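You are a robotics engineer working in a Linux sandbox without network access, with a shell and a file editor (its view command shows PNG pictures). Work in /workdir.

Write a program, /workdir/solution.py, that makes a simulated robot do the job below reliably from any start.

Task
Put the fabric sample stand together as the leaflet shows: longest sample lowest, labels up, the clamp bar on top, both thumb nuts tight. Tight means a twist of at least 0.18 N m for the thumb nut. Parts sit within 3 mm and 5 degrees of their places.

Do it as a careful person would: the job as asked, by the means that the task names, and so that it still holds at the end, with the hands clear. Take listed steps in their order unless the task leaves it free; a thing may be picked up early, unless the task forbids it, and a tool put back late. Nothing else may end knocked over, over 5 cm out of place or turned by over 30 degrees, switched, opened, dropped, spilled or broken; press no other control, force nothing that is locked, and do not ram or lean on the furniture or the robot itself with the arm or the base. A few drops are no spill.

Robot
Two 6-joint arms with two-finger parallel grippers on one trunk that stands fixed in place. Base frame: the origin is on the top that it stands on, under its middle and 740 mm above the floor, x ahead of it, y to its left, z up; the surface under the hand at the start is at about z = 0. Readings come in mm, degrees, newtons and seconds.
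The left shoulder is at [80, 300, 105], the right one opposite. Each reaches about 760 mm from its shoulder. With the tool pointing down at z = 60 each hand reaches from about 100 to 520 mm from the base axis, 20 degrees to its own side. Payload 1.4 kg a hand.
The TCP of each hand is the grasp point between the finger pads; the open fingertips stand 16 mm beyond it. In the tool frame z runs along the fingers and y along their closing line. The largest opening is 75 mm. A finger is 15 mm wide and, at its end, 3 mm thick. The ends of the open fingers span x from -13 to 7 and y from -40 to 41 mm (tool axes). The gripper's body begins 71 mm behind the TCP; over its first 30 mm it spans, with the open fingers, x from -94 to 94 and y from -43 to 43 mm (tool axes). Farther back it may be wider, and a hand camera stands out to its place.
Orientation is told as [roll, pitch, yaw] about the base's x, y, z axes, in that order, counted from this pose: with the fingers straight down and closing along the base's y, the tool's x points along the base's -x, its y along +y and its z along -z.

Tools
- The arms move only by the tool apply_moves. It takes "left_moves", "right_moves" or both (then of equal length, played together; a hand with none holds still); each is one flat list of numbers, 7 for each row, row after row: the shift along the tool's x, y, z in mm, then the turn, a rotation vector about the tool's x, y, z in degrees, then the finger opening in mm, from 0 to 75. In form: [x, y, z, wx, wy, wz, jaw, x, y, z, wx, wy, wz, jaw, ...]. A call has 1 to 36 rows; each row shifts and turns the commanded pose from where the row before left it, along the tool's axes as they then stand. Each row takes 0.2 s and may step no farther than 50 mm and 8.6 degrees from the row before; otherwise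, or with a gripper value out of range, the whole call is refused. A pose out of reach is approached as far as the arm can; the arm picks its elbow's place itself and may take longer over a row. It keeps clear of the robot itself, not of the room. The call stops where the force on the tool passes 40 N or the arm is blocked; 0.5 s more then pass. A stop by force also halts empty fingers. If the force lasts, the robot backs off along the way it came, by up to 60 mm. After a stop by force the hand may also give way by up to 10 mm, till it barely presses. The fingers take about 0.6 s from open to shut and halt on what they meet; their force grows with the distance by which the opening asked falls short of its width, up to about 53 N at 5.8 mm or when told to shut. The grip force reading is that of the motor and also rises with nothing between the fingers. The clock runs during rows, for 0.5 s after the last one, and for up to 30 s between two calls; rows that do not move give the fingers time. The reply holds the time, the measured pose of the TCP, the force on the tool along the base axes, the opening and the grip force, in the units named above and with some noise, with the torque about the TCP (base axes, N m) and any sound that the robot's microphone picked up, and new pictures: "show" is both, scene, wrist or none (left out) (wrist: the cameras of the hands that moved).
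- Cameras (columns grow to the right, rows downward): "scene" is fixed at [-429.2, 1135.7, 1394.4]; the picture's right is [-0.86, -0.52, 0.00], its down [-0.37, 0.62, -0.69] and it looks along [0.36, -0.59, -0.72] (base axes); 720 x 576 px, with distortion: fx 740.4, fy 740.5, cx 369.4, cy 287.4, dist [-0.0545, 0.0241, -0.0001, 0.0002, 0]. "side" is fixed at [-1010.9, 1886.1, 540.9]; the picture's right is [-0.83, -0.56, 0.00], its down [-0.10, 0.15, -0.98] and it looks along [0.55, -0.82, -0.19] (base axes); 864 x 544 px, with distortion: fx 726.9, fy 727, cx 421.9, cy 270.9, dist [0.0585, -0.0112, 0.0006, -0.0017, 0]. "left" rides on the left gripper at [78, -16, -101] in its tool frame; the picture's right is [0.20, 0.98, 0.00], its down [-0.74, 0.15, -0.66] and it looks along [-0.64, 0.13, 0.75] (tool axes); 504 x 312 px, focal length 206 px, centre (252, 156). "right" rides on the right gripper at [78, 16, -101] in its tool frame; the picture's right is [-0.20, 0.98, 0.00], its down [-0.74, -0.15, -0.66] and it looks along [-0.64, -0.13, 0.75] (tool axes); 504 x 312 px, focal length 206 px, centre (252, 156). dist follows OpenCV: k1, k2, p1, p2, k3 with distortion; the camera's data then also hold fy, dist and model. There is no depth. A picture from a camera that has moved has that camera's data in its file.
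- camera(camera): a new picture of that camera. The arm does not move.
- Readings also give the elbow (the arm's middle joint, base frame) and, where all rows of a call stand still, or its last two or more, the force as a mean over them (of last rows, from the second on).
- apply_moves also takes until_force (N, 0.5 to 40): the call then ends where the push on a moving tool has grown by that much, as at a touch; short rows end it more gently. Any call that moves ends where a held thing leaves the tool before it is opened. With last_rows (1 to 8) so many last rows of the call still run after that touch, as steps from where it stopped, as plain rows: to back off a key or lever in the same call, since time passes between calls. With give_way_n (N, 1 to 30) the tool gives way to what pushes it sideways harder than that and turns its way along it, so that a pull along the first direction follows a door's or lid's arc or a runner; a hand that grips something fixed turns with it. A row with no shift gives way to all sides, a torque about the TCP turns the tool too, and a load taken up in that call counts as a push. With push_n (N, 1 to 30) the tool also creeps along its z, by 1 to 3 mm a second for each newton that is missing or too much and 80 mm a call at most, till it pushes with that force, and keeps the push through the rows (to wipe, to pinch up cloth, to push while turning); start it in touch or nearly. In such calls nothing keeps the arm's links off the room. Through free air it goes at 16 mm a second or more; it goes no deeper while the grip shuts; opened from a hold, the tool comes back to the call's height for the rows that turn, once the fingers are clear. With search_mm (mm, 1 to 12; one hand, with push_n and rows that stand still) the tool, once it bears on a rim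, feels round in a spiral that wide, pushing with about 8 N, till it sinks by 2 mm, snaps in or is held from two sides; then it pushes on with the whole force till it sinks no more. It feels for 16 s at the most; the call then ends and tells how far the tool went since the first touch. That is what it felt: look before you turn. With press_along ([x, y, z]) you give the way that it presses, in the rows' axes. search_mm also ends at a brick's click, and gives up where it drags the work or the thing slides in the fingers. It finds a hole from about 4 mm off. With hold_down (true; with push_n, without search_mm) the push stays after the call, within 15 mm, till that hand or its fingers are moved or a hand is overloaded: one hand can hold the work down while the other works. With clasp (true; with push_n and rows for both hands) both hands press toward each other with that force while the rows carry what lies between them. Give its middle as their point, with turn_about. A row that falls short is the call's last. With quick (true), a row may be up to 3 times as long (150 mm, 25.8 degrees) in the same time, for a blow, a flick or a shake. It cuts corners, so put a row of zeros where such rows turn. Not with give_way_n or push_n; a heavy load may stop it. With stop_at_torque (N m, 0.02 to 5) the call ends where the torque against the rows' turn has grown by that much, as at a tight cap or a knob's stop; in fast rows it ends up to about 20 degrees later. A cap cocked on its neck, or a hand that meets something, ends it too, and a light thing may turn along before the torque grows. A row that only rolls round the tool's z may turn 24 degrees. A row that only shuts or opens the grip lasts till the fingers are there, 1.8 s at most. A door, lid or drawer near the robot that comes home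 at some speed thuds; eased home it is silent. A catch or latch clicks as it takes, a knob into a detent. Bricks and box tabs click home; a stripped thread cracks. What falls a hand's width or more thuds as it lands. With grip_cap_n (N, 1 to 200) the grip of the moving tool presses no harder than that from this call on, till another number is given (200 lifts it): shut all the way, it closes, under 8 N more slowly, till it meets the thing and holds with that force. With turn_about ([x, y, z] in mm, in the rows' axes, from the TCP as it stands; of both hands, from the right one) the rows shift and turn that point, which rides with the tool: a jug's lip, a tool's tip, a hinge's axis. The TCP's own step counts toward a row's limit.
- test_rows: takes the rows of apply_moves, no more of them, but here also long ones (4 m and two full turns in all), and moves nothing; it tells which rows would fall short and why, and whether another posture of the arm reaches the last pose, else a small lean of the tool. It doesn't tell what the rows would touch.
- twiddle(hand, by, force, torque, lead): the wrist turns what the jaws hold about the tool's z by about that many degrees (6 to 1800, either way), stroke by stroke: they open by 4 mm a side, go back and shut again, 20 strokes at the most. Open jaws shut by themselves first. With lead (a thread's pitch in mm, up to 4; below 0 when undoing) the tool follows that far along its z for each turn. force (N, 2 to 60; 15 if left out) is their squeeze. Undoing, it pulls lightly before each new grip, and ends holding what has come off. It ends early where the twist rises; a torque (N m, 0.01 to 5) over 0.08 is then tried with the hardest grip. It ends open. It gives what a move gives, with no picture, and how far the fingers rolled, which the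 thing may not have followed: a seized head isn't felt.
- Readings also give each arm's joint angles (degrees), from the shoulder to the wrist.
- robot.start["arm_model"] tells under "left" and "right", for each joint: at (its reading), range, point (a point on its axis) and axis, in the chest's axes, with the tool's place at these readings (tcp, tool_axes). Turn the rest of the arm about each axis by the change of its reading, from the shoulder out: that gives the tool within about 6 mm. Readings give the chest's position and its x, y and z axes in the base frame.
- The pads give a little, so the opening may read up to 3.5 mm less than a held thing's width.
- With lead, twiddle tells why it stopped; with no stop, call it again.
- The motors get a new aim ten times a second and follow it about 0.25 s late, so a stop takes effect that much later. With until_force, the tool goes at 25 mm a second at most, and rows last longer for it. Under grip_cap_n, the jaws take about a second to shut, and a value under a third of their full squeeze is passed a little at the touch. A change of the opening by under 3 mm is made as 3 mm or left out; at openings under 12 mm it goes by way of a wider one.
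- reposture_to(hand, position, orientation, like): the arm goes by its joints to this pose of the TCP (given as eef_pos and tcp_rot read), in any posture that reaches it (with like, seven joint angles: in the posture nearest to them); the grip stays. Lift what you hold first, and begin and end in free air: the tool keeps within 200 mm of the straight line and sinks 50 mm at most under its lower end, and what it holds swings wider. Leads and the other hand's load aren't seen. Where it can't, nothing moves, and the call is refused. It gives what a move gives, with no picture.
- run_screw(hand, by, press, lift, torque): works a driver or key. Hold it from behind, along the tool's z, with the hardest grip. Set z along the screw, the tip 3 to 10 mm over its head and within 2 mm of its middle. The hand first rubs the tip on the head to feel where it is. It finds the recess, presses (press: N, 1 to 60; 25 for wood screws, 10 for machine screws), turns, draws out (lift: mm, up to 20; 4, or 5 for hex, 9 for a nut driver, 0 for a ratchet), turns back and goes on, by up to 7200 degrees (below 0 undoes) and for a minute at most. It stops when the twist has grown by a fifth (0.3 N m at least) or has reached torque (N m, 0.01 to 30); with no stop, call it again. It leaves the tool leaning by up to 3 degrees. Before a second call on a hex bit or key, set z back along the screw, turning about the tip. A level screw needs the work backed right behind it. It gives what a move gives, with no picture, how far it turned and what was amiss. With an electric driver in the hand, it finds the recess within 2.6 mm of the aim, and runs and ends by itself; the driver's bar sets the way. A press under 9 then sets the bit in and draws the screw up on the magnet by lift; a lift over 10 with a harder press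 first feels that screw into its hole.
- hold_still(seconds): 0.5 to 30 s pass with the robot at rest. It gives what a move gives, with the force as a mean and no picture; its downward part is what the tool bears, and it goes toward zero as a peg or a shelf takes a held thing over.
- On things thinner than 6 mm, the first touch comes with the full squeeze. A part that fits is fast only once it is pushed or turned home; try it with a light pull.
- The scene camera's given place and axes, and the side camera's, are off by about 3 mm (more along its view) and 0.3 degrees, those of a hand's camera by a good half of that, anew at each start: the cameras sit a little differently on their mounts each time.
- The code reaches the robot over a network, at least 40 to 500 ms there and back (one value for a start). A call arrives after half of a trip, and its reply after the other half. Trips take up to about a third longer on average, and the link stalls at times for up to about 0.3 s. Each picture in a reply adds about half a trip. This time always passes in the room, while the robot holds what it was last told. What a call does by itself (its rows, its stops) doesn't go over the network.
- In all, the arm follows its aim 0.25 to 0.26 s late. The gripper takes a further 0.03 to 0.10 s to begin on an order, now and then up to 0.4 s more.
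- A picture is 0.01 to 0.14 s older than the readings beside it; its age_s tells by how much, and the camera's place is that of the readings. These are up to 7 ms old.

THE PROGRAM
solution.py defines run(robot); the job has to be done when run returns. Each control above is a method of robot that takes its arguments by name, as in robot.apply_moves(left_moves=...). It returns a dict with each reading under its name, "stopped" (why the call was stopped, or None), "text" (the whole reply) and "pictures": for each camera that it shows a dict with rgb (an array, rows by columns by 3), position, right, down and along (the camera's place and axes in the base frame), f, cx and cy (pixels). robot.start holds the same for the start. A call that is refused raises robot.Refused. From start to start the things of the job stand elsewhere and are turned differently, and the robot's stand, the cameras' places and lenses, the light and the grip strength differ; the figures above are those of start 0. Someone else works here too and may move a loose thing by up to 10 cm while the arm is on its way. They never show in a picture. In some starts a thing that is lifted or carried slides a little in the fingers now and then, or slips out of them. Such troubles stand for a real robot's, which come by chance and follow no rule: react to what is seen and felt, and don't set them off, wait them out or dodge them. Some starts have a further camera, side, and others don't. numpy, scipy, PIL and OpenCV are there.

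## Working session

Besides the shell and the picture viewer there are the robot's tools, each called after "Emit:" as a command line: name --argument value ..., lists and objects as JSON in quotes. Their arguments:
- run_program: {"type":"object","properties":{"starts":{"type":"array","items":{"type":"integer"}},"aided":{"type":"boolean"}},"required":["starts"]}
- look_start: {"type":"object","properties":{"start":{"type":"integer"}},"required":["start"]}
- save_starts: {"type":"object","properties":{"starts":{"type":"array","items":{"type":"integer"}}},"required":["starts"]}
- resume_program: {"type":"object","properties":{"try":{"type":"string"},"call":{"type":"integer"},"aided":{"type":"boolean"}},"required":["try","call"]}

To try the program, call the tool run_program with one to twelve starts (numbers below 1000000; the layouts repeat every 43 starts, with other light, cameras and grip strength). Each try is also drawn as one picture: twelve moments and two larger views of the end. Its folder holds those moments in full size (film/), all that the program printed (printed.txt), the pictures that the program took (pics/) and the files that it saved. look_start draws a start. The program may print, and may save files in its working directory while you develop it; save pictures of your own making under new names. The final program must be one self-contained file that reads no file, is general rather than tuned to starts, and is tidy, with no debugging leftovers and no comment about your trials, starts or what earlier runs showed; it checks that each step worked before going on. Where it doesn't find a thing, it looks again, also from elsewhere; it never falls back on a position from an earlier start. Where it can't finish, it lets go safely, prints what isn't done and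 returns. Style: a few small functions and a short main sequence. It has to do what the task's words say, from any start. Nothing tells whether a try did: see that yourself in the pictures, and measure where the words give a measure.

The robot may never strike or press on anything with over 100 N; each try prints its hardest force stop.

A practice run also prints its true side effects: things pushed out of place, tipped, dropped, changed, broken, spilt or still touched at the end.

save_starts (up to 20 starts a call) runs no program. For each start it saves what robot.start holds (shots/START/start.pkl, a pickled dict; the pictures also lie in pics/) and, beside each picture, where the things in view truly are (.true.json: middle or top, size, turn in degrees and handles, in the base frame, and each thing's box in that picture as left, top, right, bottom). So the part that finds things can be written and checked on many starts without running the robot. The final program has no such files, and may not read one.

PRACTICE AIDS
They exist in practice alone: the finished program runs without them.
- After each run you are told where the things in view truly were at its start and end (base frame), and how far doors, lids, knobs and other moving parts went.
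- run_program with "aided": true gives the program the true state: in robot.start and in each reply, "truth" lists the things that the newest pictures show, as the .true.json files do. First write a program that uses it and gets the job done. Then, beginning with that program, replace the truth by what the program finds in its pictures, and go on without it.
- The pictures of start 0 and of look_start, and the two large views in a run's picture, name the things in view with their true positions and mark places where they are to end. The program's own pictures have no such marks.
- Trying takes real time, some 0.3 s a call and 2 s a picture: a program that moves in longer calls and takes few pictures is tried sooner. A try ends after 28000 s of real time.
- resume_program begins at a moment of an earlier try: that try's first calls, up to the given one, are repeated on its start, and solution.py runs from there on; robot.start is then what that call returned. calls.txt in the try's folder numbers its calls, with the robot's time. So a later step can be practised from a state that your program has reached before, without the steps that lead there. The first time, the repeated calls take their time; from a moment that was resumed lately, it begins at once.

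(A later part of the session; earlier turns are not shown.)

```bash
cd /workdir && cat src/c_view* src/d_map*
```

```text
# ---------------------------------------------------------------- pictures

GAMMA = 2.0
FINGER = np.array([[x, y, 18] for x in (8, -14) for y in (-1, 5)]
                  + [[x, y, -50] for x in (9, -32) for y in (-1, 28)]
                  + [[x, y, -72] for x in (9, -50) for y in (-1, 28)], float)
CROSS = np.array([[0, 0], [3, 0], [-3, 0], [0, 3], [0, -3]])
PALM = np.array(list(product((9, -94), (-46, 46), (-69, -100))), float)


def camera_frame(picture):
    left, _, right = np.linalg.svd(np.array([picture["right"], picture["down"], picture["along"]]).T)
    return pose(picture["position"], left @ right)


class View:
    """A picture with its camera and a mask of the pixels that the robot doesn't cover."""

    def __init__(self, name, picture):
        self.name, self.picture = name, picture
        self.camera = camera_frame(picture)
        self.image = cv2.GaussianBlur((picture["rgb"].astype(np.float32) / 255)**GAMMA, (0, 0), 0.7)
        self.free = np.ones(self.image.shape[:2], np.uint8)
        self.readings = self.slack = self.tool = self.by_errors = None

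    def project(self, points):
        """Pixels and depths of points."""
        local = (points - self.camera[:3, 3]) @ self.camera[:3, :3]
        depth = local[..., 2]
        flat = local[..., :2] / np.maximum(depth, 1.0)[..., None]
        lens = self.picture
        if lens.get("dist") is not None:
            k1, k2, p1, p2, k3 = lens["dist"]
            square = np.minimum((flat**2).sum(-1, keepdims=True), 2.0)
            flat = flat * (1 + square * (k1 + square * (k2 + square * k3)) + 2 * (flat @ [[p2], [p1]])) + square * [p2, p1]
        return flat * [lens["f"], lens.get("fy") or lens["f"]] + [lens["cx"] - 0.5, lens["cy"] - 0.5], depth

    def cover(self, points):
        """Mask the hull of points."""
        pixels, depth = self.project(points)
        if (depth > 10).sum() > 2:
            hull = cv2.convexHull(np.int32(np.clip(pixels[depth > 10], -5000, 5000).round()))
            cv2.fillConvexPoly(self.free, hull, 0)

    def cover_balls(self, balls):
        for pixel, depth, radius in zip(*self.project(balls[:, :3]), balls[:, 3]):
            if depth > radius + 20 and norm(pixel) < 5000:
                cv2.circle(self.free, np.int32(pixel).tolist(), int(self.picture["f"] * radius / depth), 0, -1)

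    def sample(self, pixels, image=None):
        grid = np.clip(pixels, -1e4, 1e4).astype(np.float32).reshape(len(pixels), -1, 2)
        image = self.image if image is None else image
        values = cv2.remap(image, grid, None, cv2.INTER_LINEAR, borderMode=cv2.BORDER_CONSTANT)
        return values.reshape(pixels.shape[:-1] + image.shape[2:])

    def shows(self, points, blockers=()):
        """Which points are in the picture and hidden neither by the robot nor by blockers."""
        pixels, depth = self.project(points)
        free = cv2.erode(self.free, np.ones((5, 5)), borderValue=0)
        seen = (depth > 30) & (self.sample(pixels, free) > 0)
        for size, frame in blockers:
            seen &= ~crosses_box(self.camera[:3, 3], points, size, frame)
        return seen

    def pull(self, points, directions):
        """How the pixels of points move along image directions for each mm that the points move."""
        local = (points - self.camera[:3, 3]) @ self.camera[:3, :3]
        depth = local[:, 2:]
        gradient = np.c_[directions, -(directions * local[:, :2]).sum(1, keepdims=True) / depth]
        return (gradient * self.picture["f"] / depth) @ self.camera[:3, :3].T


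def crosses_box(eye, points, size, frame, margin=2.0):
    start, ends = apply(inv(frame), [eye])[0], apply(inv(frame), points)
    high = np.array([size[0] / 2, size[1] / 2, size[2]]) + margin
    low = np.array([-high[0], -high[1], 0])
    rays = ends - start + 1e-9
    first, second = (low - start) / rays, (high - start) / rays
    enter, leave = np.minimum(first, second).max(-1), np.maximum(first, second).min(-1)
    return (enter < leave) & (enter < 1) & (leave > 0)


def tint(light):
    """Brightness and two hues, scaled so that shade counts for little."""
    red, green, blue = np.moveaxis(light**(1 / GAMMA), -1, 0)
    grey = (red + green + blue) / 3 + 0.03
    return np.stack([np.log(grey) / 3, (red - green) / grey, (blue - green) / grey], -1)


def face_tint(view, part, frame, blockers):
    """The tint of the part's upper face, or None where too little of it is in view."""
    points = apply(frame, part.outline()[0] * 0.6 + UP * part.size[2])
    points = points[view.shows(points, blockers)]
    return np.median(tint(view.sample(view.project(points)[0])), 0) if len(points) > 3 else None


def visible_edges(view, part, frame, blockers):
    """Points on the part's edges, their outward normals, and the sign of the step in brightness there."""
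    points, normals = part.outline()
    points, normals = apply(frame, points), normals @ frame[:3, :3].T
    facing = ((view.camera[:3, 3] - points) * normals).sum(1) > 0
    top = points + frame[:3, 2] * part.size[2]
    use_top = ~facing if part.kind == "nut" else np.ones(len(top), bool)
    use_bottom = facing & (part.kind != "foot")
    name_plate = (normals @ frame[:3, 0] < -0.5) & (part.kind == "foot")
    signs = np.r_[-1.0 * (facing & ~name_plate)[use_top], np.full(use_bottom.sum(), part.kind != "nut")]
    points, normals = np.r_[top[use_top], points[use_bottom]], np.r_[normals[use_top], normals[use_bottom]]
    seen = view.shows(points, blockers)
    return points[seen], normals[seen], signs[seen]


def match_edges(view, part, frame, blockers, radius):
    """Edge points, the image normals there, how far along them the picture has each edge (or nan), how clearly."""
    points, outward, signs = visible_edges(view, part, frame, blockers)
    if len(points) == 0:
        return points, np.zeros((0, 2)), np.zeros(0), np.zeros(0)
    pixels = view.project(points)[0]
    along = view.project(points + np.cross(frame[:3, 2], outward))[0] - pixels
    along /= norm(along, axis=1, keepdims=True) + 1e-9
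    across = along[:, ::-1] * [-1, 1]
    across *= np.sign(((view.project(points + outward)[0] - pixels) * across).sum(1))[:, None]
    steps = np.arange(-radius - 3, radius + 3.1, 0.5)
    spread = np.arange(-1, 2) * (0.5 if part.kind == "nut" else 1.5)
    grid = pixels[:, None, None] + steps[:, None, None] * across[:, None, None] + spread[:, None] * along[:, None, None]
    light, free = view.sample(grid).mean(2), view.sample(grid[:, :, 1], view.free) > 0
    inner, outer, steps = light[:, :-8], light[:, 8:], steps[4:-4]
    slope = (light[:, 5:-3] - light[:, 3:-5]) * 255 / GAMMA
    strength = np.where(signs[:, None] == 0, norm(slope, axis=2), signs[:, None] * slope.sum(2) / np.sqrt(3))
    gain = ((inner + outer).mean(2) / 2 + 0.003)**(1 / GAMMA - 1) * free[:, 3:-5] * free[:, 5:-3]
    contrast = np.maximum(strength * gain, 0)
    appeal = contrast / (contrast + 12) * np.exp(-0.5 * (steps / radius)**2)
    face = face_tint(view, part, frame, blockers)
    if face is not None and part.kind != "nut":
        unlike = norm(tint(inner) - face, axis=2) / (0.06 + 0.25 * norm(tint(outer) - face, axis=2))
        appeal /= 1 + np.where(signs[:, None] > 0, 0, unlike)**2
    appeal[:, 1:-1] *= (strength[:, 1:-1] >= strength[:, :-2]) & (strength[:, 1:-1] >= strength[:, 2:])
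    each, peak = np.arange(len(points)), 1 + np.argmax(appeal[:, 1:-1], 1)
    before, best, after = (strength[each, peak + k] for k in (-1, 0, 1))
    offset = steps[peak] + 0.25 * (before - after) / np.minimum(before - 2 * best + after, -1e-6)
    clear = appeal[each, peak]
    return points, across, np.where(clear > 0.1, offset, np.nan), clear / 0.7


def match_holes(view, part, frame, blockers, radius=3.0):
    """For each hole in view: its middle and where the picture has it, in the plane of the part's face."""
    steps = np.arange(-12, 12.1, 0.5)
    flat = np.stack(np.meshgrid(steps, steps, [0]), -1)[:, :, 0]
    rim = norm(flat, axis=-1)
    found = []
    for hole in part.holes:
        points = apply(frame, hole + flat)
        if not view.shows(points[rim < 9], blockers).all():
            continue
        patch = view.sample(view.project(points)[0])**(1 / GAMMA)
        face = np.median(patch[rim > 9], axis=0)
        contrast = norm(patch - face, axis=-1)
        level, grain = np.percentile(contrast[rim < 8], 85), np.median(contrast[rim > 9])
        contrast = np.clip(contrast / (0.5 * level + 1e-6), 0.4, 1) - 0.4
        middle = np.zeros(3)
        for _ in range(8):
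            weight = contrast * (norm(flat - middle, axis=-1) < 8.5)
            middle = (flat * weight[..., None]).sum((0, 1)) / (weight.sum() + 1e-9)
        if norm(middle) < radius and level > 0.03 + 2 * grain:
            found.append(apply(frame, [hole, hole + middle]))
    return found


def measure(view, part, frame, blockers, radius, holes=False):
    """Misfits in pixels between the picture and the part at frame, with the points and their pull."""
    matches = match_edges(view, part, frame, blockers, radius)
    points, across, misfit, weight = (column[~np.isnan(matches[2])] for column in matches)
    for expected, found in match_holes(view, part, frame, blockers, 6.0) if holes else ():
        points, across = np.r_[points, [expected] * 2], np.r_[across, np.eye(2)]
        misfit = np.r_[misfit, view.project(found)[0] - view.project(expected)[0]]
        weight = np.r_[weight, 15.0, 15.0]
    weight = weight / (1 + (misfit / max(0.5, radius / 3))**2)
    return points, view.pull(points, across), misfit, weight


def twist_rows(points, pull, origin):
    """How misfits answer to a twist of the points about origin."""
    return np.c_[pull, np.radians(np.cross(points - origin, pull))]


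def support(view, part, frame, blockers):
    """How many edge points of the part should be seen, and which share of them the picture confirms."""
    found = np.abs(match_edges(view, part, frame, blockers, 3)[2]) < 1.3
    count = (found | (visible_edges(view, part, frame, blockers)[2] >= 0)).sum()
    return count, found.sum() / max(count, 1)


def agreement(view, part, frames, blockers):
    """For each frame: how many of the part's ends, holes and label the view bears out, less twice those it denies."""
    face, end = face_tint(view, part, frames[len(frames) // 2], blockers), part.size[0] / 2
    if face is None or part.kind == "nut":
        return np.zeros(len(frames))
    marks = [[[(side * (end + 8), y), (side * (end - 5), y)] for y in (14, 19)] for side in (-1, 1)]
    marks += [[[(x, 0), (x + step, 0)] for step in (-12, 12)] for x in part.holes[:, 0]]
    marks += [[[(LABEL_FROM_END - end, y), (20 - end, y)] for y in (-12, 2)]] * (part.kind == "sample")
    spots = np.array([[*(mark + CROSS), beside] for mark, beside in np.reshape(marks, (-1, 2, 2))])
    points = apply(frames, np.insert(spots.reshape(-1, 2), 2, part.size[2], axis=1))
    tints = tint(view.sample(view.project(points)[0])).reshape(len(frames), len(spots), -1, 3)
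    own, off_face = tint(np.array(part.colour)**GAMMA), (tints[:, :, -1] - face) * [0.6, 1, 1]
    contrast, first_hole, label = tints - tints[:, :, -1:], 4, 4 + 2 * len(part.holes)
    contrast = np.c_[norm(contrast[:, :first_hole, 0], axis=-1) / (0.03 + 0.1 * norm(own)),
                     -contrast[:, first_hole:label, :, 0].min(2) / 0.06, contrast[:, label:, :, 0].max(2) / 0.03]
    stands_out = 1 - 1 / (1 + contrast**3)
    on_face = 1 / (1 + (norm(off_face, axis=-1) / (norm(off_face + own * [0.6, 1, 1], axis=-1) + 1e-6))**4)
    votes = (2 * np.minimum(stands_out, on_face) - 1) * view.shows(points, blockers).reshape(tints.shape[:3]).all(2)
    return np.minimum(votes, 2 * votes).sum(1) / 2


def shown(view, part, frame, blockers):
    """Whether the view bears out the part at frame."""
    return support(view, part, frame, blockers)[1] > 0.5 and agreement(view, part, frame[None], blockers)[0] > -0.5
# ---------------------------------------------------------------- the map

JOINT_ERROR = np.array([0.6, 0.7, 1.0, 2.5, 2.0, 3.0])
JOINT_DRIFT = np.array([0.08, 0.08, 0.12, 0.12, 0.12, 0.12])
BACKLASH = np.array([0.135, 0.04, 0.02, 0.03, 0.12, 0.13])
STAND_ERROR = np.array([3.0, 3.0, 4.0, 0.4, 0.7, 0.2])
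BACKLASH_ERROR = np.array([0.05, 0.02, 0.02, 0.03, 0.06, 0.06])
MOUNT_ERROR = np.array([2.0, 2.0, 2.0, 0.3, 0.3, 0.3])
SCENE_ERROR = np.array([4.0, 4.0, 4.0, 0.3, 0.3, 0.3])
SCALE_ERROR = np.full(6, 0.6)
REST_JOINTS = np.array([0.0, 25.0, 73.5, 81.5, 0.0, 0.0])
HOLD_ERROR = np.array([5.0, 1.5, 2.0, 2.0, 3.0, 2.0])
FIND_ERROR = np.array([8.0, 8.0, 12.0, 3.0, 3.0, 4.0])


class World:
    """A Kalman filter over the places of the parts and the errors of arms and cameras."""

    def __init__(self, start):
        self.parts = kit()
        self.foot = self.parts[0]
        self.mounts = {side: inv(read_pose(start, side)) @ camera_frame(start["pictures"][side]) for side in BASES}
        self.postures = {side: inverse(side, read_pose(start, side)) for side in BASES}
        self.last_joints = dict(self.postures)
        self.bench = self.leaflet = None
        arm_error = np.r_[JOINT_ERROR, JOINT_DRIFT, SCALE_ERROR, BACKLASH_ERROR, STAND_ERROR, MOUNT_ERROR]
        spreads = [arm_error, arm_error, SCENE_ERROR] + [np.ones(3)] * len(self.parts)
        ends = np.cumsum([len(spread) for spread in spreads])
        slots = [slice(end - len(spread), end) for end, spread in zip(ends, spreads)]
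        self.slots = dict(zip(("left", "right", "scene"), slots))
        for part, slot in zip(self.parts, slots[3:]):
            part.slot = slot
        self.state, self.covariance = np.zeros(ends[-1]), np.diag(np.concatenate(spreads)**2)

    def frame(self, part):
        frame = planar(*self.state[part.slot], part.base)
        return self.frame(self.foot) @ frame if part.where == "stand" else frame

    def place(self, part, frame, where="table", spread=15.0):
        """Forget what was known of the part's place and start afresh from frame."""
        if where == "stand":
            frame = inv(self.frame(self.foot)) @ frame
        self.state[part.slot] = *frame[:2, 3], heading(frame[:3, 0])
        self.covariance[part.slot], self.covariance[:, part.slot] = 0, 0
        self.covariance[part.slot, part.slot] = np.diag([spread, spread, min(spread / 2, 10)])**2
        part.where, part.base = where, 0.0 if where == "table" else frame[2, 3]

    def on(self, *places):
        return [part for part in self.parts if part.where in places]

    def blockers(self, but=None):
        return [(part.size, self.frame(part)) for part in self.on("table", "stand") if part is not but]

    def joint_error(self, side, readings, slack, errors=None):
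        """How far the links stand from their motors; slack runs from -1 to 1 through the gears' play."""
        offset, drift, scale, backlash = (self.state[self.slots[side]] if errors is None else errors)[:24].reshape(4, 6)
        return offset + drift + scale * (readings - REST_JOINTS) / 100 - (BACKLASH + backlash) * slack

    def stand(self, side, errors=None):
        """The shift and tilt of an arm's base; the readings are zeroed so that they hold at rest."""
        errors, base = self.state[self.slots[side]] if errors is None else errors, pose((*BASES[side], 0))
        read, true = forward(side, [REST_JOINTS, REST_JOINTS + errors[:6]])[:, :3, 3]
        return pose(read - true) @ nudged(base, errors[24:30]) @ inv(base)

    def camera(self, view, errors):
        if view.name not in BASES:
            return nudged(camera_frame(view.picture), errors)
        joints = view.readings + self.joint_error(view.name, view.readings, view.slack, errors)
        tool = self.stand(view.name, errors) @ forward(view.name, joints)
        return tool @ nudged(self.mounts[view.name], errors[30:])

    def aim_view(self, view):
        errors = self.state[self.slots[view.name]]
        view.camera = self.camera(view, errors)
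        if view.name in BASES:
            view.tool = view.camera @ inv(nudged(self.mounts[view.name], errors[30:]))

    def age(self, side, joints):
        """Let the part of an arm's error that hangs on its posture fade with the way it has gone."""
        keep = np.exp(-0.05 - norm(joints - self.last_joints[side]) / 60)
        drift = np.arange(6, 12) + self.slots[side].start
        self.state[drift] *= keep
        self.covariance[drift] *= keep
        self.covariance[:, drift] *= keep
        self.covariance[drift, drift] += (1 - keep**2) * JOINT_DRIFT**2
        self.last_joints[side] = joints

    def rows(self, view, part, points, pull):
        """How the pixels of these points of the part answer to the state."""
        rows = np.zeros((len(points), len(self.state)))
        rows[:, self.slots[view.name]] = -twist_rows(points, pull, view.camera[:3, 3]) @ view.by_errors
        rows[:, part.slot] = twist_rows(points, pull, self.frame(part)[:3, 3])[:, [0, 1, 5]]
        return rows

    def spot_rows(self, view, part, spots):
        """How the pixels of these spots, given in the part's frame, answer to the state."""
        points = apply(self.frame(part), spots).repeat(2, axis=0)
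        return self.rows(view, part, points, view.pull(points, np.tile(np.eye(2), (len(spots), 1))))

    def doubt(self, view, part):
        """By how many pixels the part may stand off its expected place in the view."""
        rows = self.spot_rows(view, part, spots_in_view(view, part, self.frame(part)))
        return np.sqrt((rows @ self.covariance * rows).sum() / 4)

    def sight(self, view, part, frame):
        """Take in that the part shows at frame; if the map can't explain that, the part has been moved."""
        spots = spots_in_view(view, part, frame)
        for _ in range(3):
            rows = self.spot_rows(view, part, spots)
            misfit = (view.project(apply(frame, spots))[0] - view.project(apply(self.frame(part), spots))[0]).ravel()
            weights = inv(rows @ self.covariance @ rows.T + 3.0**2 * np.eye(8))
            if part.where == "table" and misfit @ weights @ misfit < 25:
                gain = self.covariance @ rows.T @ weights
                self.state += gain @ misfit
                self.covariance -= gain @ rows @ self.covariance
                break
            self.place(part, frame, spread=60.0)
        self.aim_view(view)

    def absorb(self, view, parts):
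        """Fit the state to the edges of these parts in the view."""
        prior, information = self.state.copy(), inv(self.covariance)
        widest = 2.5 * max(self.doubt(view, part) for part in parts)
        for radius in [wide for wide in (16, 12, 8) if wide < widest] + [6, 4, 3, 2, 2]:
            total, push = information.copy(), information @ (prior - self.state)
            for part in parts:
                points, pull, misfit, weight = measure(view, part, self.frame(part), self.blockers(part), radius)
                rows = self.rows(view, part, points, pull)
                far = np.maximum(1.0, norm(points - view.camera[:3, 3], axis=1) / 280)
                weighted = rows.T * weight / (max(1.0, radius / 2) * far)**2
                total, push = total + weighted @ rows, push + weighted @ misfit
            self.state += np.linalg.solve(total, push)
            self.aim_view(view)
        self.covariance = inv(total)

    def confirm(self, view, parts):
        """Fit the state to those of the parts that the view shows where the map has them, and return these."""
        while parts:
            before = self.state.copy(), self.covariance.copy()
            self.absorb(view, parts)
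            kept = [part for part in parts if shown(view, part, self.frame(part), self.blockers(part))]
            if kept == parts:
                break
            self.state, self.covariance = before
            self.aim_view(view)
            parts = kept
        return parts

    def in_view(self, view):
        """The parts on the table that should show well enough to be measured."""
        near = [part for part in self.on("table")
                if view.name == "scene" or norm(self.frame(part)[:3, 3] - view.camera[:3, 3]) < 520]
        return [part for part in near
                if len(visible_edges(view, part, self.frame(part), self.blockers(part))[0]) > 12]

    def view(self, name, picture, opening=0.0, slack=0.0):
        """The picture with the best known place of its camera and with the gripper masked."""
        view = View(name, picture)
        if name in BASES:
            view.readings, view.slack = inverse(name, view.camera @ inv(self.mounts[name])), slack
            view.camera = self.mounts[name]
            finger = FINGER + [0, opening / 2, 0]
            for hull in (finger, finger * [1, -1, 1], PALM):
                view.cover(hull)
            self.age(name, view.readings)
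        view.by_errors = sensitivity(lambda errors: self.camera(view, errors), self.state[self.slots[name]])
        self.aim_view(view)
        return view


def spots_in_view(view, part, frame):
    """Four spots around the part's face, in its frame, spread over as much of it as the picture holds."""
    rim = part.outline()[0] + UP * part.size[2]
    seen = view.shows(apply(frame, rim))
    rim = rim[seen] if seen.sum() > 3 else rim
    return rim[(np.arange(1, 8, 2) * len(rim)) // 8]


def fit_frame(view, part, frame, pivot, spread, radii, blockers=(), holes=True):
    """The part's frame that suits its edges and holes in the view; spread tells how far off it may be."""
    axes, moved = np.kron(np.eye(2), frame[:3, :3]), np.zeros(6)
    information = axes @ np.diag(spread**-2.0) @ axes.T
    for radius in radii:
        points, pull, misfit, weight = measure(view, part, frame, blockers, radius, holes)
        rows = twist_rows(points, pull, pivot)
        weighted = rows.T * weight / max(1.0, radius / 2)**2
        change = np.linalg.solve(information + weighted @ rows, weighted @ misfit - information @ moved)
        frame, moved = nudged(pose(pivot), change) @ pose(-pivot) @ frame, moved + change
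    return frame
```

```bash
cd /workdir && cat src/e_plan* src/f_arm*
```

```text
# ---------------------------------------------------------------- room to move

ROOM, CRUISE = 30.0, 140.0
TABLE = (pose((0, 0, -100)), np.array([2000.0, 2000.0, 100.0]), 0.0)
LEAFLET_TILT, LEAFLET_SIZE = 29.0, (420.0, 303.0)
FINGER_BALLS = np.array([[-9, 1.5, 14, 2], [4, 1.5, 14, 2], [-10, 4, 2, 5], [2, 4, 2, 5], [-14, 8, -18, 9],
                         [0, 8, -18, 9], [-22, 14, -45, 15], [-2, 14, -45, 15]], float)
BODY_BALLS = np.array([[x, y, -86, 15] for x in (-78, -45, -12) for y in (-48, -16, 16, 48)]
                      + [[78, y, -101, 20] for y in (-16, 16)]
                      + [[35, 0, -105, 15], [-44, 0, -130, 38], [-44, 0, -175, 42]], float)
TABLE_SIZE, WALL_BEHIND, WALL_RIGHT = (860.0, 1200.0), 415.0, 595.0
PARKED = np.array([0.0, -18.0, 118.0, 62.0, 0.0, 0.0])
WHOLE_HAND = np.array([[0, 0, -25, 52], [-44, 0, -100, 70], [65, 0, -101, 36], [-44, 0, -175, 45]], float)
POLE_BALLS = np.array([[0, 0, 0, 64], [0, 0, 35, 60], [0, 0, 85, 42], [-160, 0, 600, 40], [-165, 0, 680, 45]]
                      + [[-0.37 * rise, 0, 110 + rise, 30] for rise in range(0, 460, 40)]
                      + [[-100, y, 660, 55] for y in (-45, 0, 45)], float)


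def placed(frames, balls):
    """Balls (x, y, z, radius) carried by frames."""
    middles = apply(frames, balls[:, :3])
    return np.concatenate([middles, np.broadcast_to(balls[:, 3:], middles.shape[:-1] + (1,))], -1)


def part_balls(part):
    rim = part.outline(step=14)[0]
    points = np.r_[rim * (1 - part.size[2] / np.array(part.size)), rim[:len(rim) // 2] * [1, 0, 0]]
    return np.c_[points + UP * part.size[2] / 2, np.full(len(points), part.size[2] / 2)]


def hand_balls(jaw):
    finger = FINGER_BALLS + [0, jaw / 2, 0, 0]
    return np.r_[finger, finger * [1, -1, 1, 1], BODY_BALLS]


def link_balls(side, joints):
    """Balls over the upper arm, the forearm and the wrist's motor."""
    points = arm_points(side, joints)
    shares = np.array([[0.35, 0.65, 0, 0], [0, 1, 0, 0], [0, 0.7, 0.3, 0], [0, 0.35, 0.65, 0], [0, 0, 1, 0]])
    forearm = points[..., 2, :] - points[..., 1, :]
    motor = points[..., 3, :] + 60 * forearm / norm(forearm, axis=-1, keepdims=True)
    middles = np.concatenate([shares @ points, motor[..., None, :]], -2)
    radii = np.broadcast_to([[45.0], [65], [65], [50], [42], [45]], middles.shape[:-1] + (1,))
    return np.concatenate([middles, radii], -1)


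def arm_balls(side, joints, carried):
    return np.concatenate([placed(forward(side, joints), carried), link_balls(side, joints)], -2)


def box(size, frame):
    """An obstacle: the frame of its middle, its half sizes, and a radius that rounds it."""
    return frame @ pose(UP * size[2] / 2), np.array(size) / 2, 0.0


def balls_as_obstacles(balls):
    return [(pose(ball[:3]), np.zeros(3), ball[3]) for ball in balls]


def board(leaflet):
    """The leaflet's board, from the frame of its lower edge."""
    return box((4, *LEAFLET_SIZE), leaflet @ pose(turn=rot((0, LEAFLET_TILT, 0))))


def fixtures(world):
    """The robot's own base and, once they are known, the walls and the leaflet."""
    things = balls_as_obstacles(POLE_BALLS)
    for base in BASES.values():
        things += [box((76, 204, 5), pose((*base, 0))), box((90, 90, 150), pose((*base, 0)))]
    if world.bench is not None:
        things += [box((200, 4000, 2000), world.bench @ pose((WALL_BEHIND + 100, 0, -100))),
                   box((4000, 200, 2000), world.bench @ pose((0, -WALL_RIGHT - 100, -100)))]
        things += [box((7, 7, z), world.frame(world.foot) @ pose((x, y, 0))) for x, y, z in POSTS]
    if world.leaflet is not None:
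        things += [board(world.leaflet), box((190, LEAFLET_SIZE[0], 4), world.leaflet @ pose((93, 0, 0)))]
    return things


def obstacles(world, side=None, but=(), postures=None):
    """What the arm on this side has to keep clear of, with the other arm parked or as postures has it."""
    things = fixtures(world)
    for other in set(BASES) - {side} if side else ():
        things += balls_as_obstacles(arm_balls(other, postures[other] if postures else PARKED, WHOLE_HAND))
    return things + [box(part.size, world.frame(part)) for part in world.on("table", "stand") if part not in but]


def clearance(balls, things):
    """The least gap between each set of balls and the obstacles, up to ROOM."""
    middles, gap = balls[..., :3].reshape(-1, 3), np.full(balls[..., 0].size, np.inf)
    for frame, half, radius in things:
        reach = np.abs(frame[:3, :3]) @ half + radius + balls[..., 3].max() + ROOM
        near = np.flatnonzero(np.abs(middles[:, 0] - frame[0, 3]) < reach[0])
        near = near[(np.abs(middles[near, 1:] - frame[1:3, 3]) < reach[1:]).all(1)]
        beyond = np.abs((middles[near] - frame[:3, 3]) @ frame[:3, :3]) - half
        gap[near] = np.minimum(gap[near], norm(np.maximum(beyond, 0), axis=1) + np.minimum(beyond.max(1), 0) - radius)
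    return np.minimum((gap.reshape(balls.shape[:-1]) - balls[..., 3]).min(-1), ROOM)


def strain(joints):
    """A cost that grows toward the ends of the joints' ranges and with a straight elbow."""
    margin = np.minimum(joints - JOINT_LOW, JOINT_HIGH - joints)
    cost = (np.maximum(0, 1 - margin / [15, 15, 40, 10, 15, 15])**2).sum(-1) + (joints[..., 5] / 200)**2
    return np.where(margin.min(-1) < 0, np.inf, cost)


def rate(side, tools, jaw=None, things=(), rise=20.0):
    """The cost of coming down to these tool poses; endless where one is out of reach or blocked."""
    joints = inverse(side, tools)
    cost = strain(joints) + strain(inverse(side, raised(tools, rise))) / 2
    within = np.isfinite(cost)
    if things and within.any():
        gap = clearance(arm_balls(side, joints[within], hand_balls(jaw)), things)
        cost[within] += np.where(gap < 1, np.inf, 3 * np.maximum(0, 1 - gap / 12)**2)
    return cost


def lifted(side, joints, height):
    """Joints with the tool that much higher: straight up as far as is easy, the rest by the shoulder."""
    tool = forward(side, joints)
    rises = np.linspace(0, height, 9)
    straight = inverse(side, np.array([raised(tool, rise) for rise in rises]))
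    best = np.argmin(np.minimum(strain(straight), 9) - rises / 60)
    lever = norm(tool[:2, 3] - BASES[side]) - SHOULDER_OUT
    return (straight[best] if best else joints) - SHOULDER * np.degrees((height - rises[best]) / lever)


def route(world, side, start, goal, carried):
    """Joint values that lead from start to goal with the most room, or None."""
    things = obstacles(world, side, postures=world.postures) + [TABLE]
    leave, arrive = (lifted(side, joints, max(0, CRUISE - forward(side, joints)[2, 3])) for joints in (start, goal))
    paths = [[start, goal], [start, leave, arrive, goal]]
    for reach, (height, lean) in product((200, 290, 380), ((160, 12), (230, 30))):
        hub = inverse(side, tool_pose((*(BASES[side] + [reach, 0]), height), 0, lean))
        first, second = (np.r_[end[0], hub[1:5], end[5]] for end in (start, goal))
        paths += [[start, leave, (first + second) / 2, arrive, goal], [start, leave, first, second, arrive, goal],
                  [start, leave, first, np.r_[first[:5], 0], np.r_[second[:5], 0], second, arrive, goal]]
    costs = []
    for path in paths:
        joints = np.concatenate([np.linspace(here, there, int(norm((there - here) * LEVERS) / 20) + 2)
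                                 for here, there in zip(path, path[1:])])
        gap = clearance(arm_balls(side, joints, carried), things)
        blocked = gap.min() < min(3, gap[0] - 2, gap[-1] - 2)
        costs.append(np.inf if blocked else len(joints) + 20 * ((1 - gap / ROOM)**2).sum())
        if gap.min() >= min(gap[0], gap[-1]) - 1 and (gap < ROOM).sum() < 8:
            return path[1:]
    return paths[np.argmin(costs)][1:] if np.isfinite(min(costs)) else None


# ---------------------------------------------------------------- grasps and plans

LEANS = (0, 8, 15, 20, 24, 28, 33, 38)


@dataclass
class Plan:
    """Which arm takes a part how, and whether it mounts it, lays it down or drags it at the target."""
    cost: float
    action: str
    side: str
    grasp: np.ndarray
    target: np.ndarray


def opening(part):
    return part.size[1] + 18


def grasps(part):
    """Tool poses in the part's frame, with their costs for carrying it and for mounting it."""
    if part.kind == "nut":
        yaws, leans = np.array(list(product(range(0, 360, 15), LEANS))).T
        tools = [tool_pose(unit(yaw) * lean / 20, yaw, lean) for yaw, lean in zip(yaws, leans)]
        return np.array(tools) @ TIP, 0 * leans, (leans / 60)**2
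    reach = part.size[0] / 2 - 12
    alongs = np.linspace(-reach, reach, int(reach / 6) + 1)
    yaws, alongs, leans = np.array(list(product((0, 180), alongs, LEANS))).T
    tools = [tool_pose((along, 0, 0), yaw, lean) for yaw, along, lean in zip(yaws, alongs, leans)]
    past_hole = alongs * np.cos(np.radians(yaws)) - part.holes[0, 0]
    mounting = (past_hole / 45)**2 + ((leans - 18) / 20)**2
    return np.array(tools) @ TIP, (alongs / 70)**2 + (leans / 60)**2, mounting


def seats(world, part):
    """The frames that are right for the part on the stand, in the foot's frame."""
    mounted = world.on("stand")
    if part.kind == "nut":
        post = POSTS[-1 - sum(other.kind == "nut" for other in mounted)]
        return np.array([planar(*post[:2], yaw, post[2] - NUT_LEAD_IN) for yaw in range(0, 360, 15)])
    height = world.foot.size[2] + 0.6 + sum(other.size[2] for other in mounted)
    along = POSTS[1, 0] - part.holes[1, 0]
    return np.array([planar(along, 0, yaw, height) for yaw in ((0, 180) if part.kind == "bar" else (0,))])


def mounting_costs(world, part, side, tools):
    """For each grasp the cost of mounting the part with it, and the seat that suits it best."""
    frames = seats(world, part)
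    things = obstacles(world, side, but=[part, world.foot] + world.on("stand"))
    seated = world.frame(world.foot) @ frames[:, None] @ tools
    over_posts = raised(seated, POSTS[0, 2] + 15 - frames[0, 2, 3])
    cost = 2 * rate(side, over_posts, rise=8)
    if part.kind != "nut":
        cost += rate(side, seated, opening(part), things, rise=0) / 2
    return cost.min(0), frames[cost.argmin(0)]


def free_spots(world, part):
    """Frames on the table where the part would lie clear of everything."""
    yaws = range(0, 360, 20) if part.kind != "nut" else (0,)
    spots = np.array([planar(*spot) for spot in product(range(140, 520, 25), range(-475, 500, 25), yaws)])
    corners = apply(spots, np.array(list(product((-0.5, 0.5), (-0.5, 0.5), (0,)))) * part.size)
    on_table = (np.abs(apply(inv(world.bench), corners)[..., :2]) < np.array(TABLE_SIZE) / 2 - 50).all((1, 2))
    spots, things = spots[on_table & (corners[..., 0].min(-1) > 60)], obstacles(world, but=[part])
    if world.foot.where == "lost":
        things.append(box(np.add(world.foot.size, [150, 150, 0]), world.frame(world.foot)))
    spots = spots[clearance(placed(spots, np.array([[0, 0, 4, part.size[1] / 2]])), things) > 10]
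    return spots[clearance(placed(spots, part_balls(part)), things) > 14]


def transfers(world, part, tools, pick, mount):
    """Plans that lay the part on a free spot from which it can be mounted."""
    spots, things = free_spots(world, part), {side: obstacles(world, side, but=[part]) for side in BASES}

    def cheapest(costs, check_room):
        best = {side: np.argsort(costs[side])[:14] for side in BASES}
        totals = np.hstack([costs[side][best[side]] + rate(side, spots[:, None] @ tools[best[side]], opening(part),
                                                           things[side] if check_room else ()) for side in BASES])
        choices = [(side, tools[index]) for side in BASES for index in best[side]]
        return totals.min(1), [choices[k] for k in totals.argmin(1)]

    if len(spots):
        spots = spots[np.argsort(cheapest(pick, False)[0] + np.minimum(cheapest(mount, False)[0], 20))[:250]]
        (laying, choices), taking = cheapest(pick, True), cheapest(mount, True)[0]
        for spot, cost, choice in zip(spots, 2.5 + laying + np.minimum(taking, 20), choices):
            yield Plan(cost, "lay", *choice, spot)


def drags(world, part):
    """Plans that press the shut fingers on the part and draw it toward an arm."""
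    frame = world.frame(part)
    inset = 1 - np.array([24, 24, 0]) / part.size
    for side, point in product(BASES, apply(frame, part.outline(step=30)[0] * inset + UP * part.size[2])):
        things, outward = obstacles(world, side, but=[part]), point - [*BASES[side], point[2]]
        tools = np.array([tool_pose(point, heading(outward), lean) @ planar(0, 0, roll) @ TIP
                          for lean, roll in product((15, 25, 35, 42, 48, 54), (0, -90, 90))])
        cost = rate(side, tools, 0, things + [TABLE], rise=0) + np.arange(len(tools)) / 30
        for way in np.arange(30, norm(outward) - 380, 30):
            shift = pose(-way * outward / norm(outward))
            if not np.isfinite(cost.min()) or clearance(placed(shift @ frame, part_balls(part)), things) < 8:
                break
            total = cost + rate(side, shift @ tools, 0, things + [TABLE])
            yield Plan(9 + total.min() + (norm(outward) - way - 380) / 40, "drag", side,
                       inv(frame) @ tools[total.argmin()], shift @ frame)


def plan_for(world, part):
    """The best plan that mounts the part or brings it nearer to that, or None."""
    tools, carrying, mounting = grasps(part)
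    plans, pick, mount = [], {}, {}
    for side in BASES:
        pick[side] = carrying + rate(side, world.frame(part) @ tools, opening(part), obstacles(world, side, [part]))
        cost, seat = mounting_costs(world, part, side, tools)
        total, mount[side] = pick[side] + cost + mounting, carrying + cost + mounting
        plans.append(Plan(total.min(), "mount", side, tools[total.argmin()], seat[total.argmin()]))
    if min(plan.cost for plan in plans) > 3.5:
        plans += transfers(world, part, tools, pick, mount)
    if min(plan.cost for plan in plans) > 9 and part.kind != "nut":
        plans += drags(world, part)
    best = min(plans, key=lambda plan: plan.cost)
    return best if np.isfinite(best.cost) else None
# ---------------------------------------------------------------- the arms

DEAD_BAND = np.array([0.25, 0.9, 0.65, 0.8, 0.75, 0.75])


class Trouble(Exception):
    """A step didn't work."""


class Arm:
    """One arm, driven in joint space with a lead that makes up for the friction in its joints."""

    def __init__(self, robot, world, side):
        self.robot, self.world, self.side = robot, world, side
        self.reply = robot.start
        self.restart()
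        self.way, self.slack, self.trim = np.zeros((3, 6))
        self.jaw = 75.0
        self.part = self.hold = None
        self.bias, self.doubt = np.zeros(2), 1.6

    def sensed(self, name):
        return self.reply[f"{self.side}_{name}"]

    @property
    def readings(self):
        return inverse(self.side, read_pose(self.reply, self.side))

    @property
    def joints(self):
        """Where the links truly stand."""
        return self.readings + self.world.joint_error(self.side, self.readings, self.slack)

    @property
    def tool(self):
        return self.world.stand(self.side) @ forward(self.side, self.joints)

    @property
    def load(self):
        """The frame of the part in the hand."""
        return self.tool @ self.hold

    def solve(self, poses):
        return inverse(self.side, inv(self.world.stand(self.side)) @ poses)

    def rows_to(self, aim, step):
        """Rows that take the command to these joints, rounded as the robot rounds them."""
        for count in range(1, 200):
            poses = forward(self.side, np.linspace(self.aim, aim, count + 1))
            changes = inv(poses[:-1]) @ poses[1:]
            if norm(changes[:, :3, 3], axis=1).max() <= step and norm(rotvec(changes[:, :3, :3]), axis=1).max() <= 8.4:
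                break
        self.aim, rows = np.array(aim), []
        for target in poses[1:]:
            change = inv(self.command) @ target
            shift, turn = change[:3, 3].round(1), rotvec(change[:3, :3]).round(2)
            self.command = self.command @ pose(shift, rot(turn))
            rows.append([*shift, *turn, self.jaw])
        return np.array(rows)

    def restart(self):
        self.aim, self.command = self.readings, read_pose(self.reply, self.side)

    def play(self, aims, step=45.0, rest=1, **options):
        """Send the command through these joint values."""
        rows = np.concatenate([self.rows_to(aim, step) for aim in [*aims, *[aims[-1]] * rest]])
        for chunk in np.array_split(rows, -(-len(rows) // 36)):
            self.reply = self.robot.apply_moves(**{self.side + "_moves": chunk.ravel().tolist()}, **options)
            self.world.postures[self.side] = self.readings
            if self.reply["stopped"] or "out of reach" in self.reply["text"]:
                self.restart()
                raise Trouble(f"the {self.side} arm was stopped")

    def sync(self):
        """Make sure of the commanded pose; the hand has to be in free air."""
        self.restart()
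        self.reply = self.robot.reposture_to(hand=self.side, position=self.sensed("eef_pos"),
                                             orientation=self.sensed("tcp_rot"))

    def move(self, path, **options):
        """Bring the links through these angles."""
        aims, passed = [], [self.readings]
        for before, after in zip([self.joints, *path], path):
            self.way = np.where(abs(after - before) * LEVERS > 0.3, np.sign(after - before), self.way)
            passed.append(after - self.world.joint_error(self.side, after, self.way))
            aims.append(passed[-1] + self.way * DEAD_BAND + self.trim)
        self.play(aims, **options)
        self.track(passed[:-1])

    def track(self, passed):
        """Follow the play in the gears along the readings passed."""
        for change in np.diff([*passed, self.readings], axis=0):
            self.slack = np.clip(self.slack + change / BACKLASH.max(), -1, 1)

    def travel(self, goal):
        """Go to these joint values by a free route."""
        carried = hand_balls(self.jaw if self.part is None else self.part.size[1])
        if self.part:
            carried = np.r_[carried, placed(self.hold, part_balls(self.part))]
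        path = route(self.world, self.side, self.joints, goal, carried)
        if path is None:
            raise Trouble(f"the {self.side} arm has no free way")
        self.trim[:] = 0
        self.move(path, rest=3)

    def above(self, target, height):
        return lifted(self.side, self.solve(target), height)

    def rise(self, height):
        self.move([lifted(self.side, self.joints, height * share) for share in (0.3, 0.6, 1)], step=15)

    def line(self, target, spacing=25.0, **options):
        """Move the tool straight to the target."""
        start = self.tool
        twist = twist_between(start, target)
        count = int(max(norm(twist[:3]) / spacing, norm(twist[3:]) / 8)) + 1
        self.move(self.solve(np.array([nudged(start, twist * (k + 1) / count) for k in range(count)])), **options)

    def hover(self, target, rise=10.0):
        """Come to the target from above, each joint always from the same side, and learn from what is missed."""
        goal, above = self.solve(target), self.above(target, rise)
        way = np.where(abs(goal - above) * LEVERS > 4, np.sign(goal - above), 1)
        back = above - way * np.maximum(0, 4 / LEVERS - way * (goal - above))
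        self.move([above, back, back, (back + goal) / 2, goal])
        self.trim += (0.5 - 0.2 * SHOULDER) * np.clip(goal - self.joints, -1.5, 1.5)

    def dip(self, depth):
        """Lower the tool by the shoulder alone, which leaves its place over the stand as it is."""
        start = self.readings
        lever = norm(self.tool[:2, 3] - BASES[self.side]) - SHOULDER_OUT
        self.play([start + self.trim + SHOULDER * (np.degrees(depth / lever) + DEAD_BAND)], step=5)
        self.track([start])

    def grip(self, jaw, **options):
        self.jaw = jaw
        self.play([self.aim], rest=2, **options)

    def grips(self, part):
        return abs(self.sensed("width") - part.size[1] + 1.2) < 2.5

    def look(self):
        picture = self.robot.camera(camera=self.side)["pictures"][self.side]
        return self.world.view(self.side, picture, self.sensed("width"), self.slack)
```

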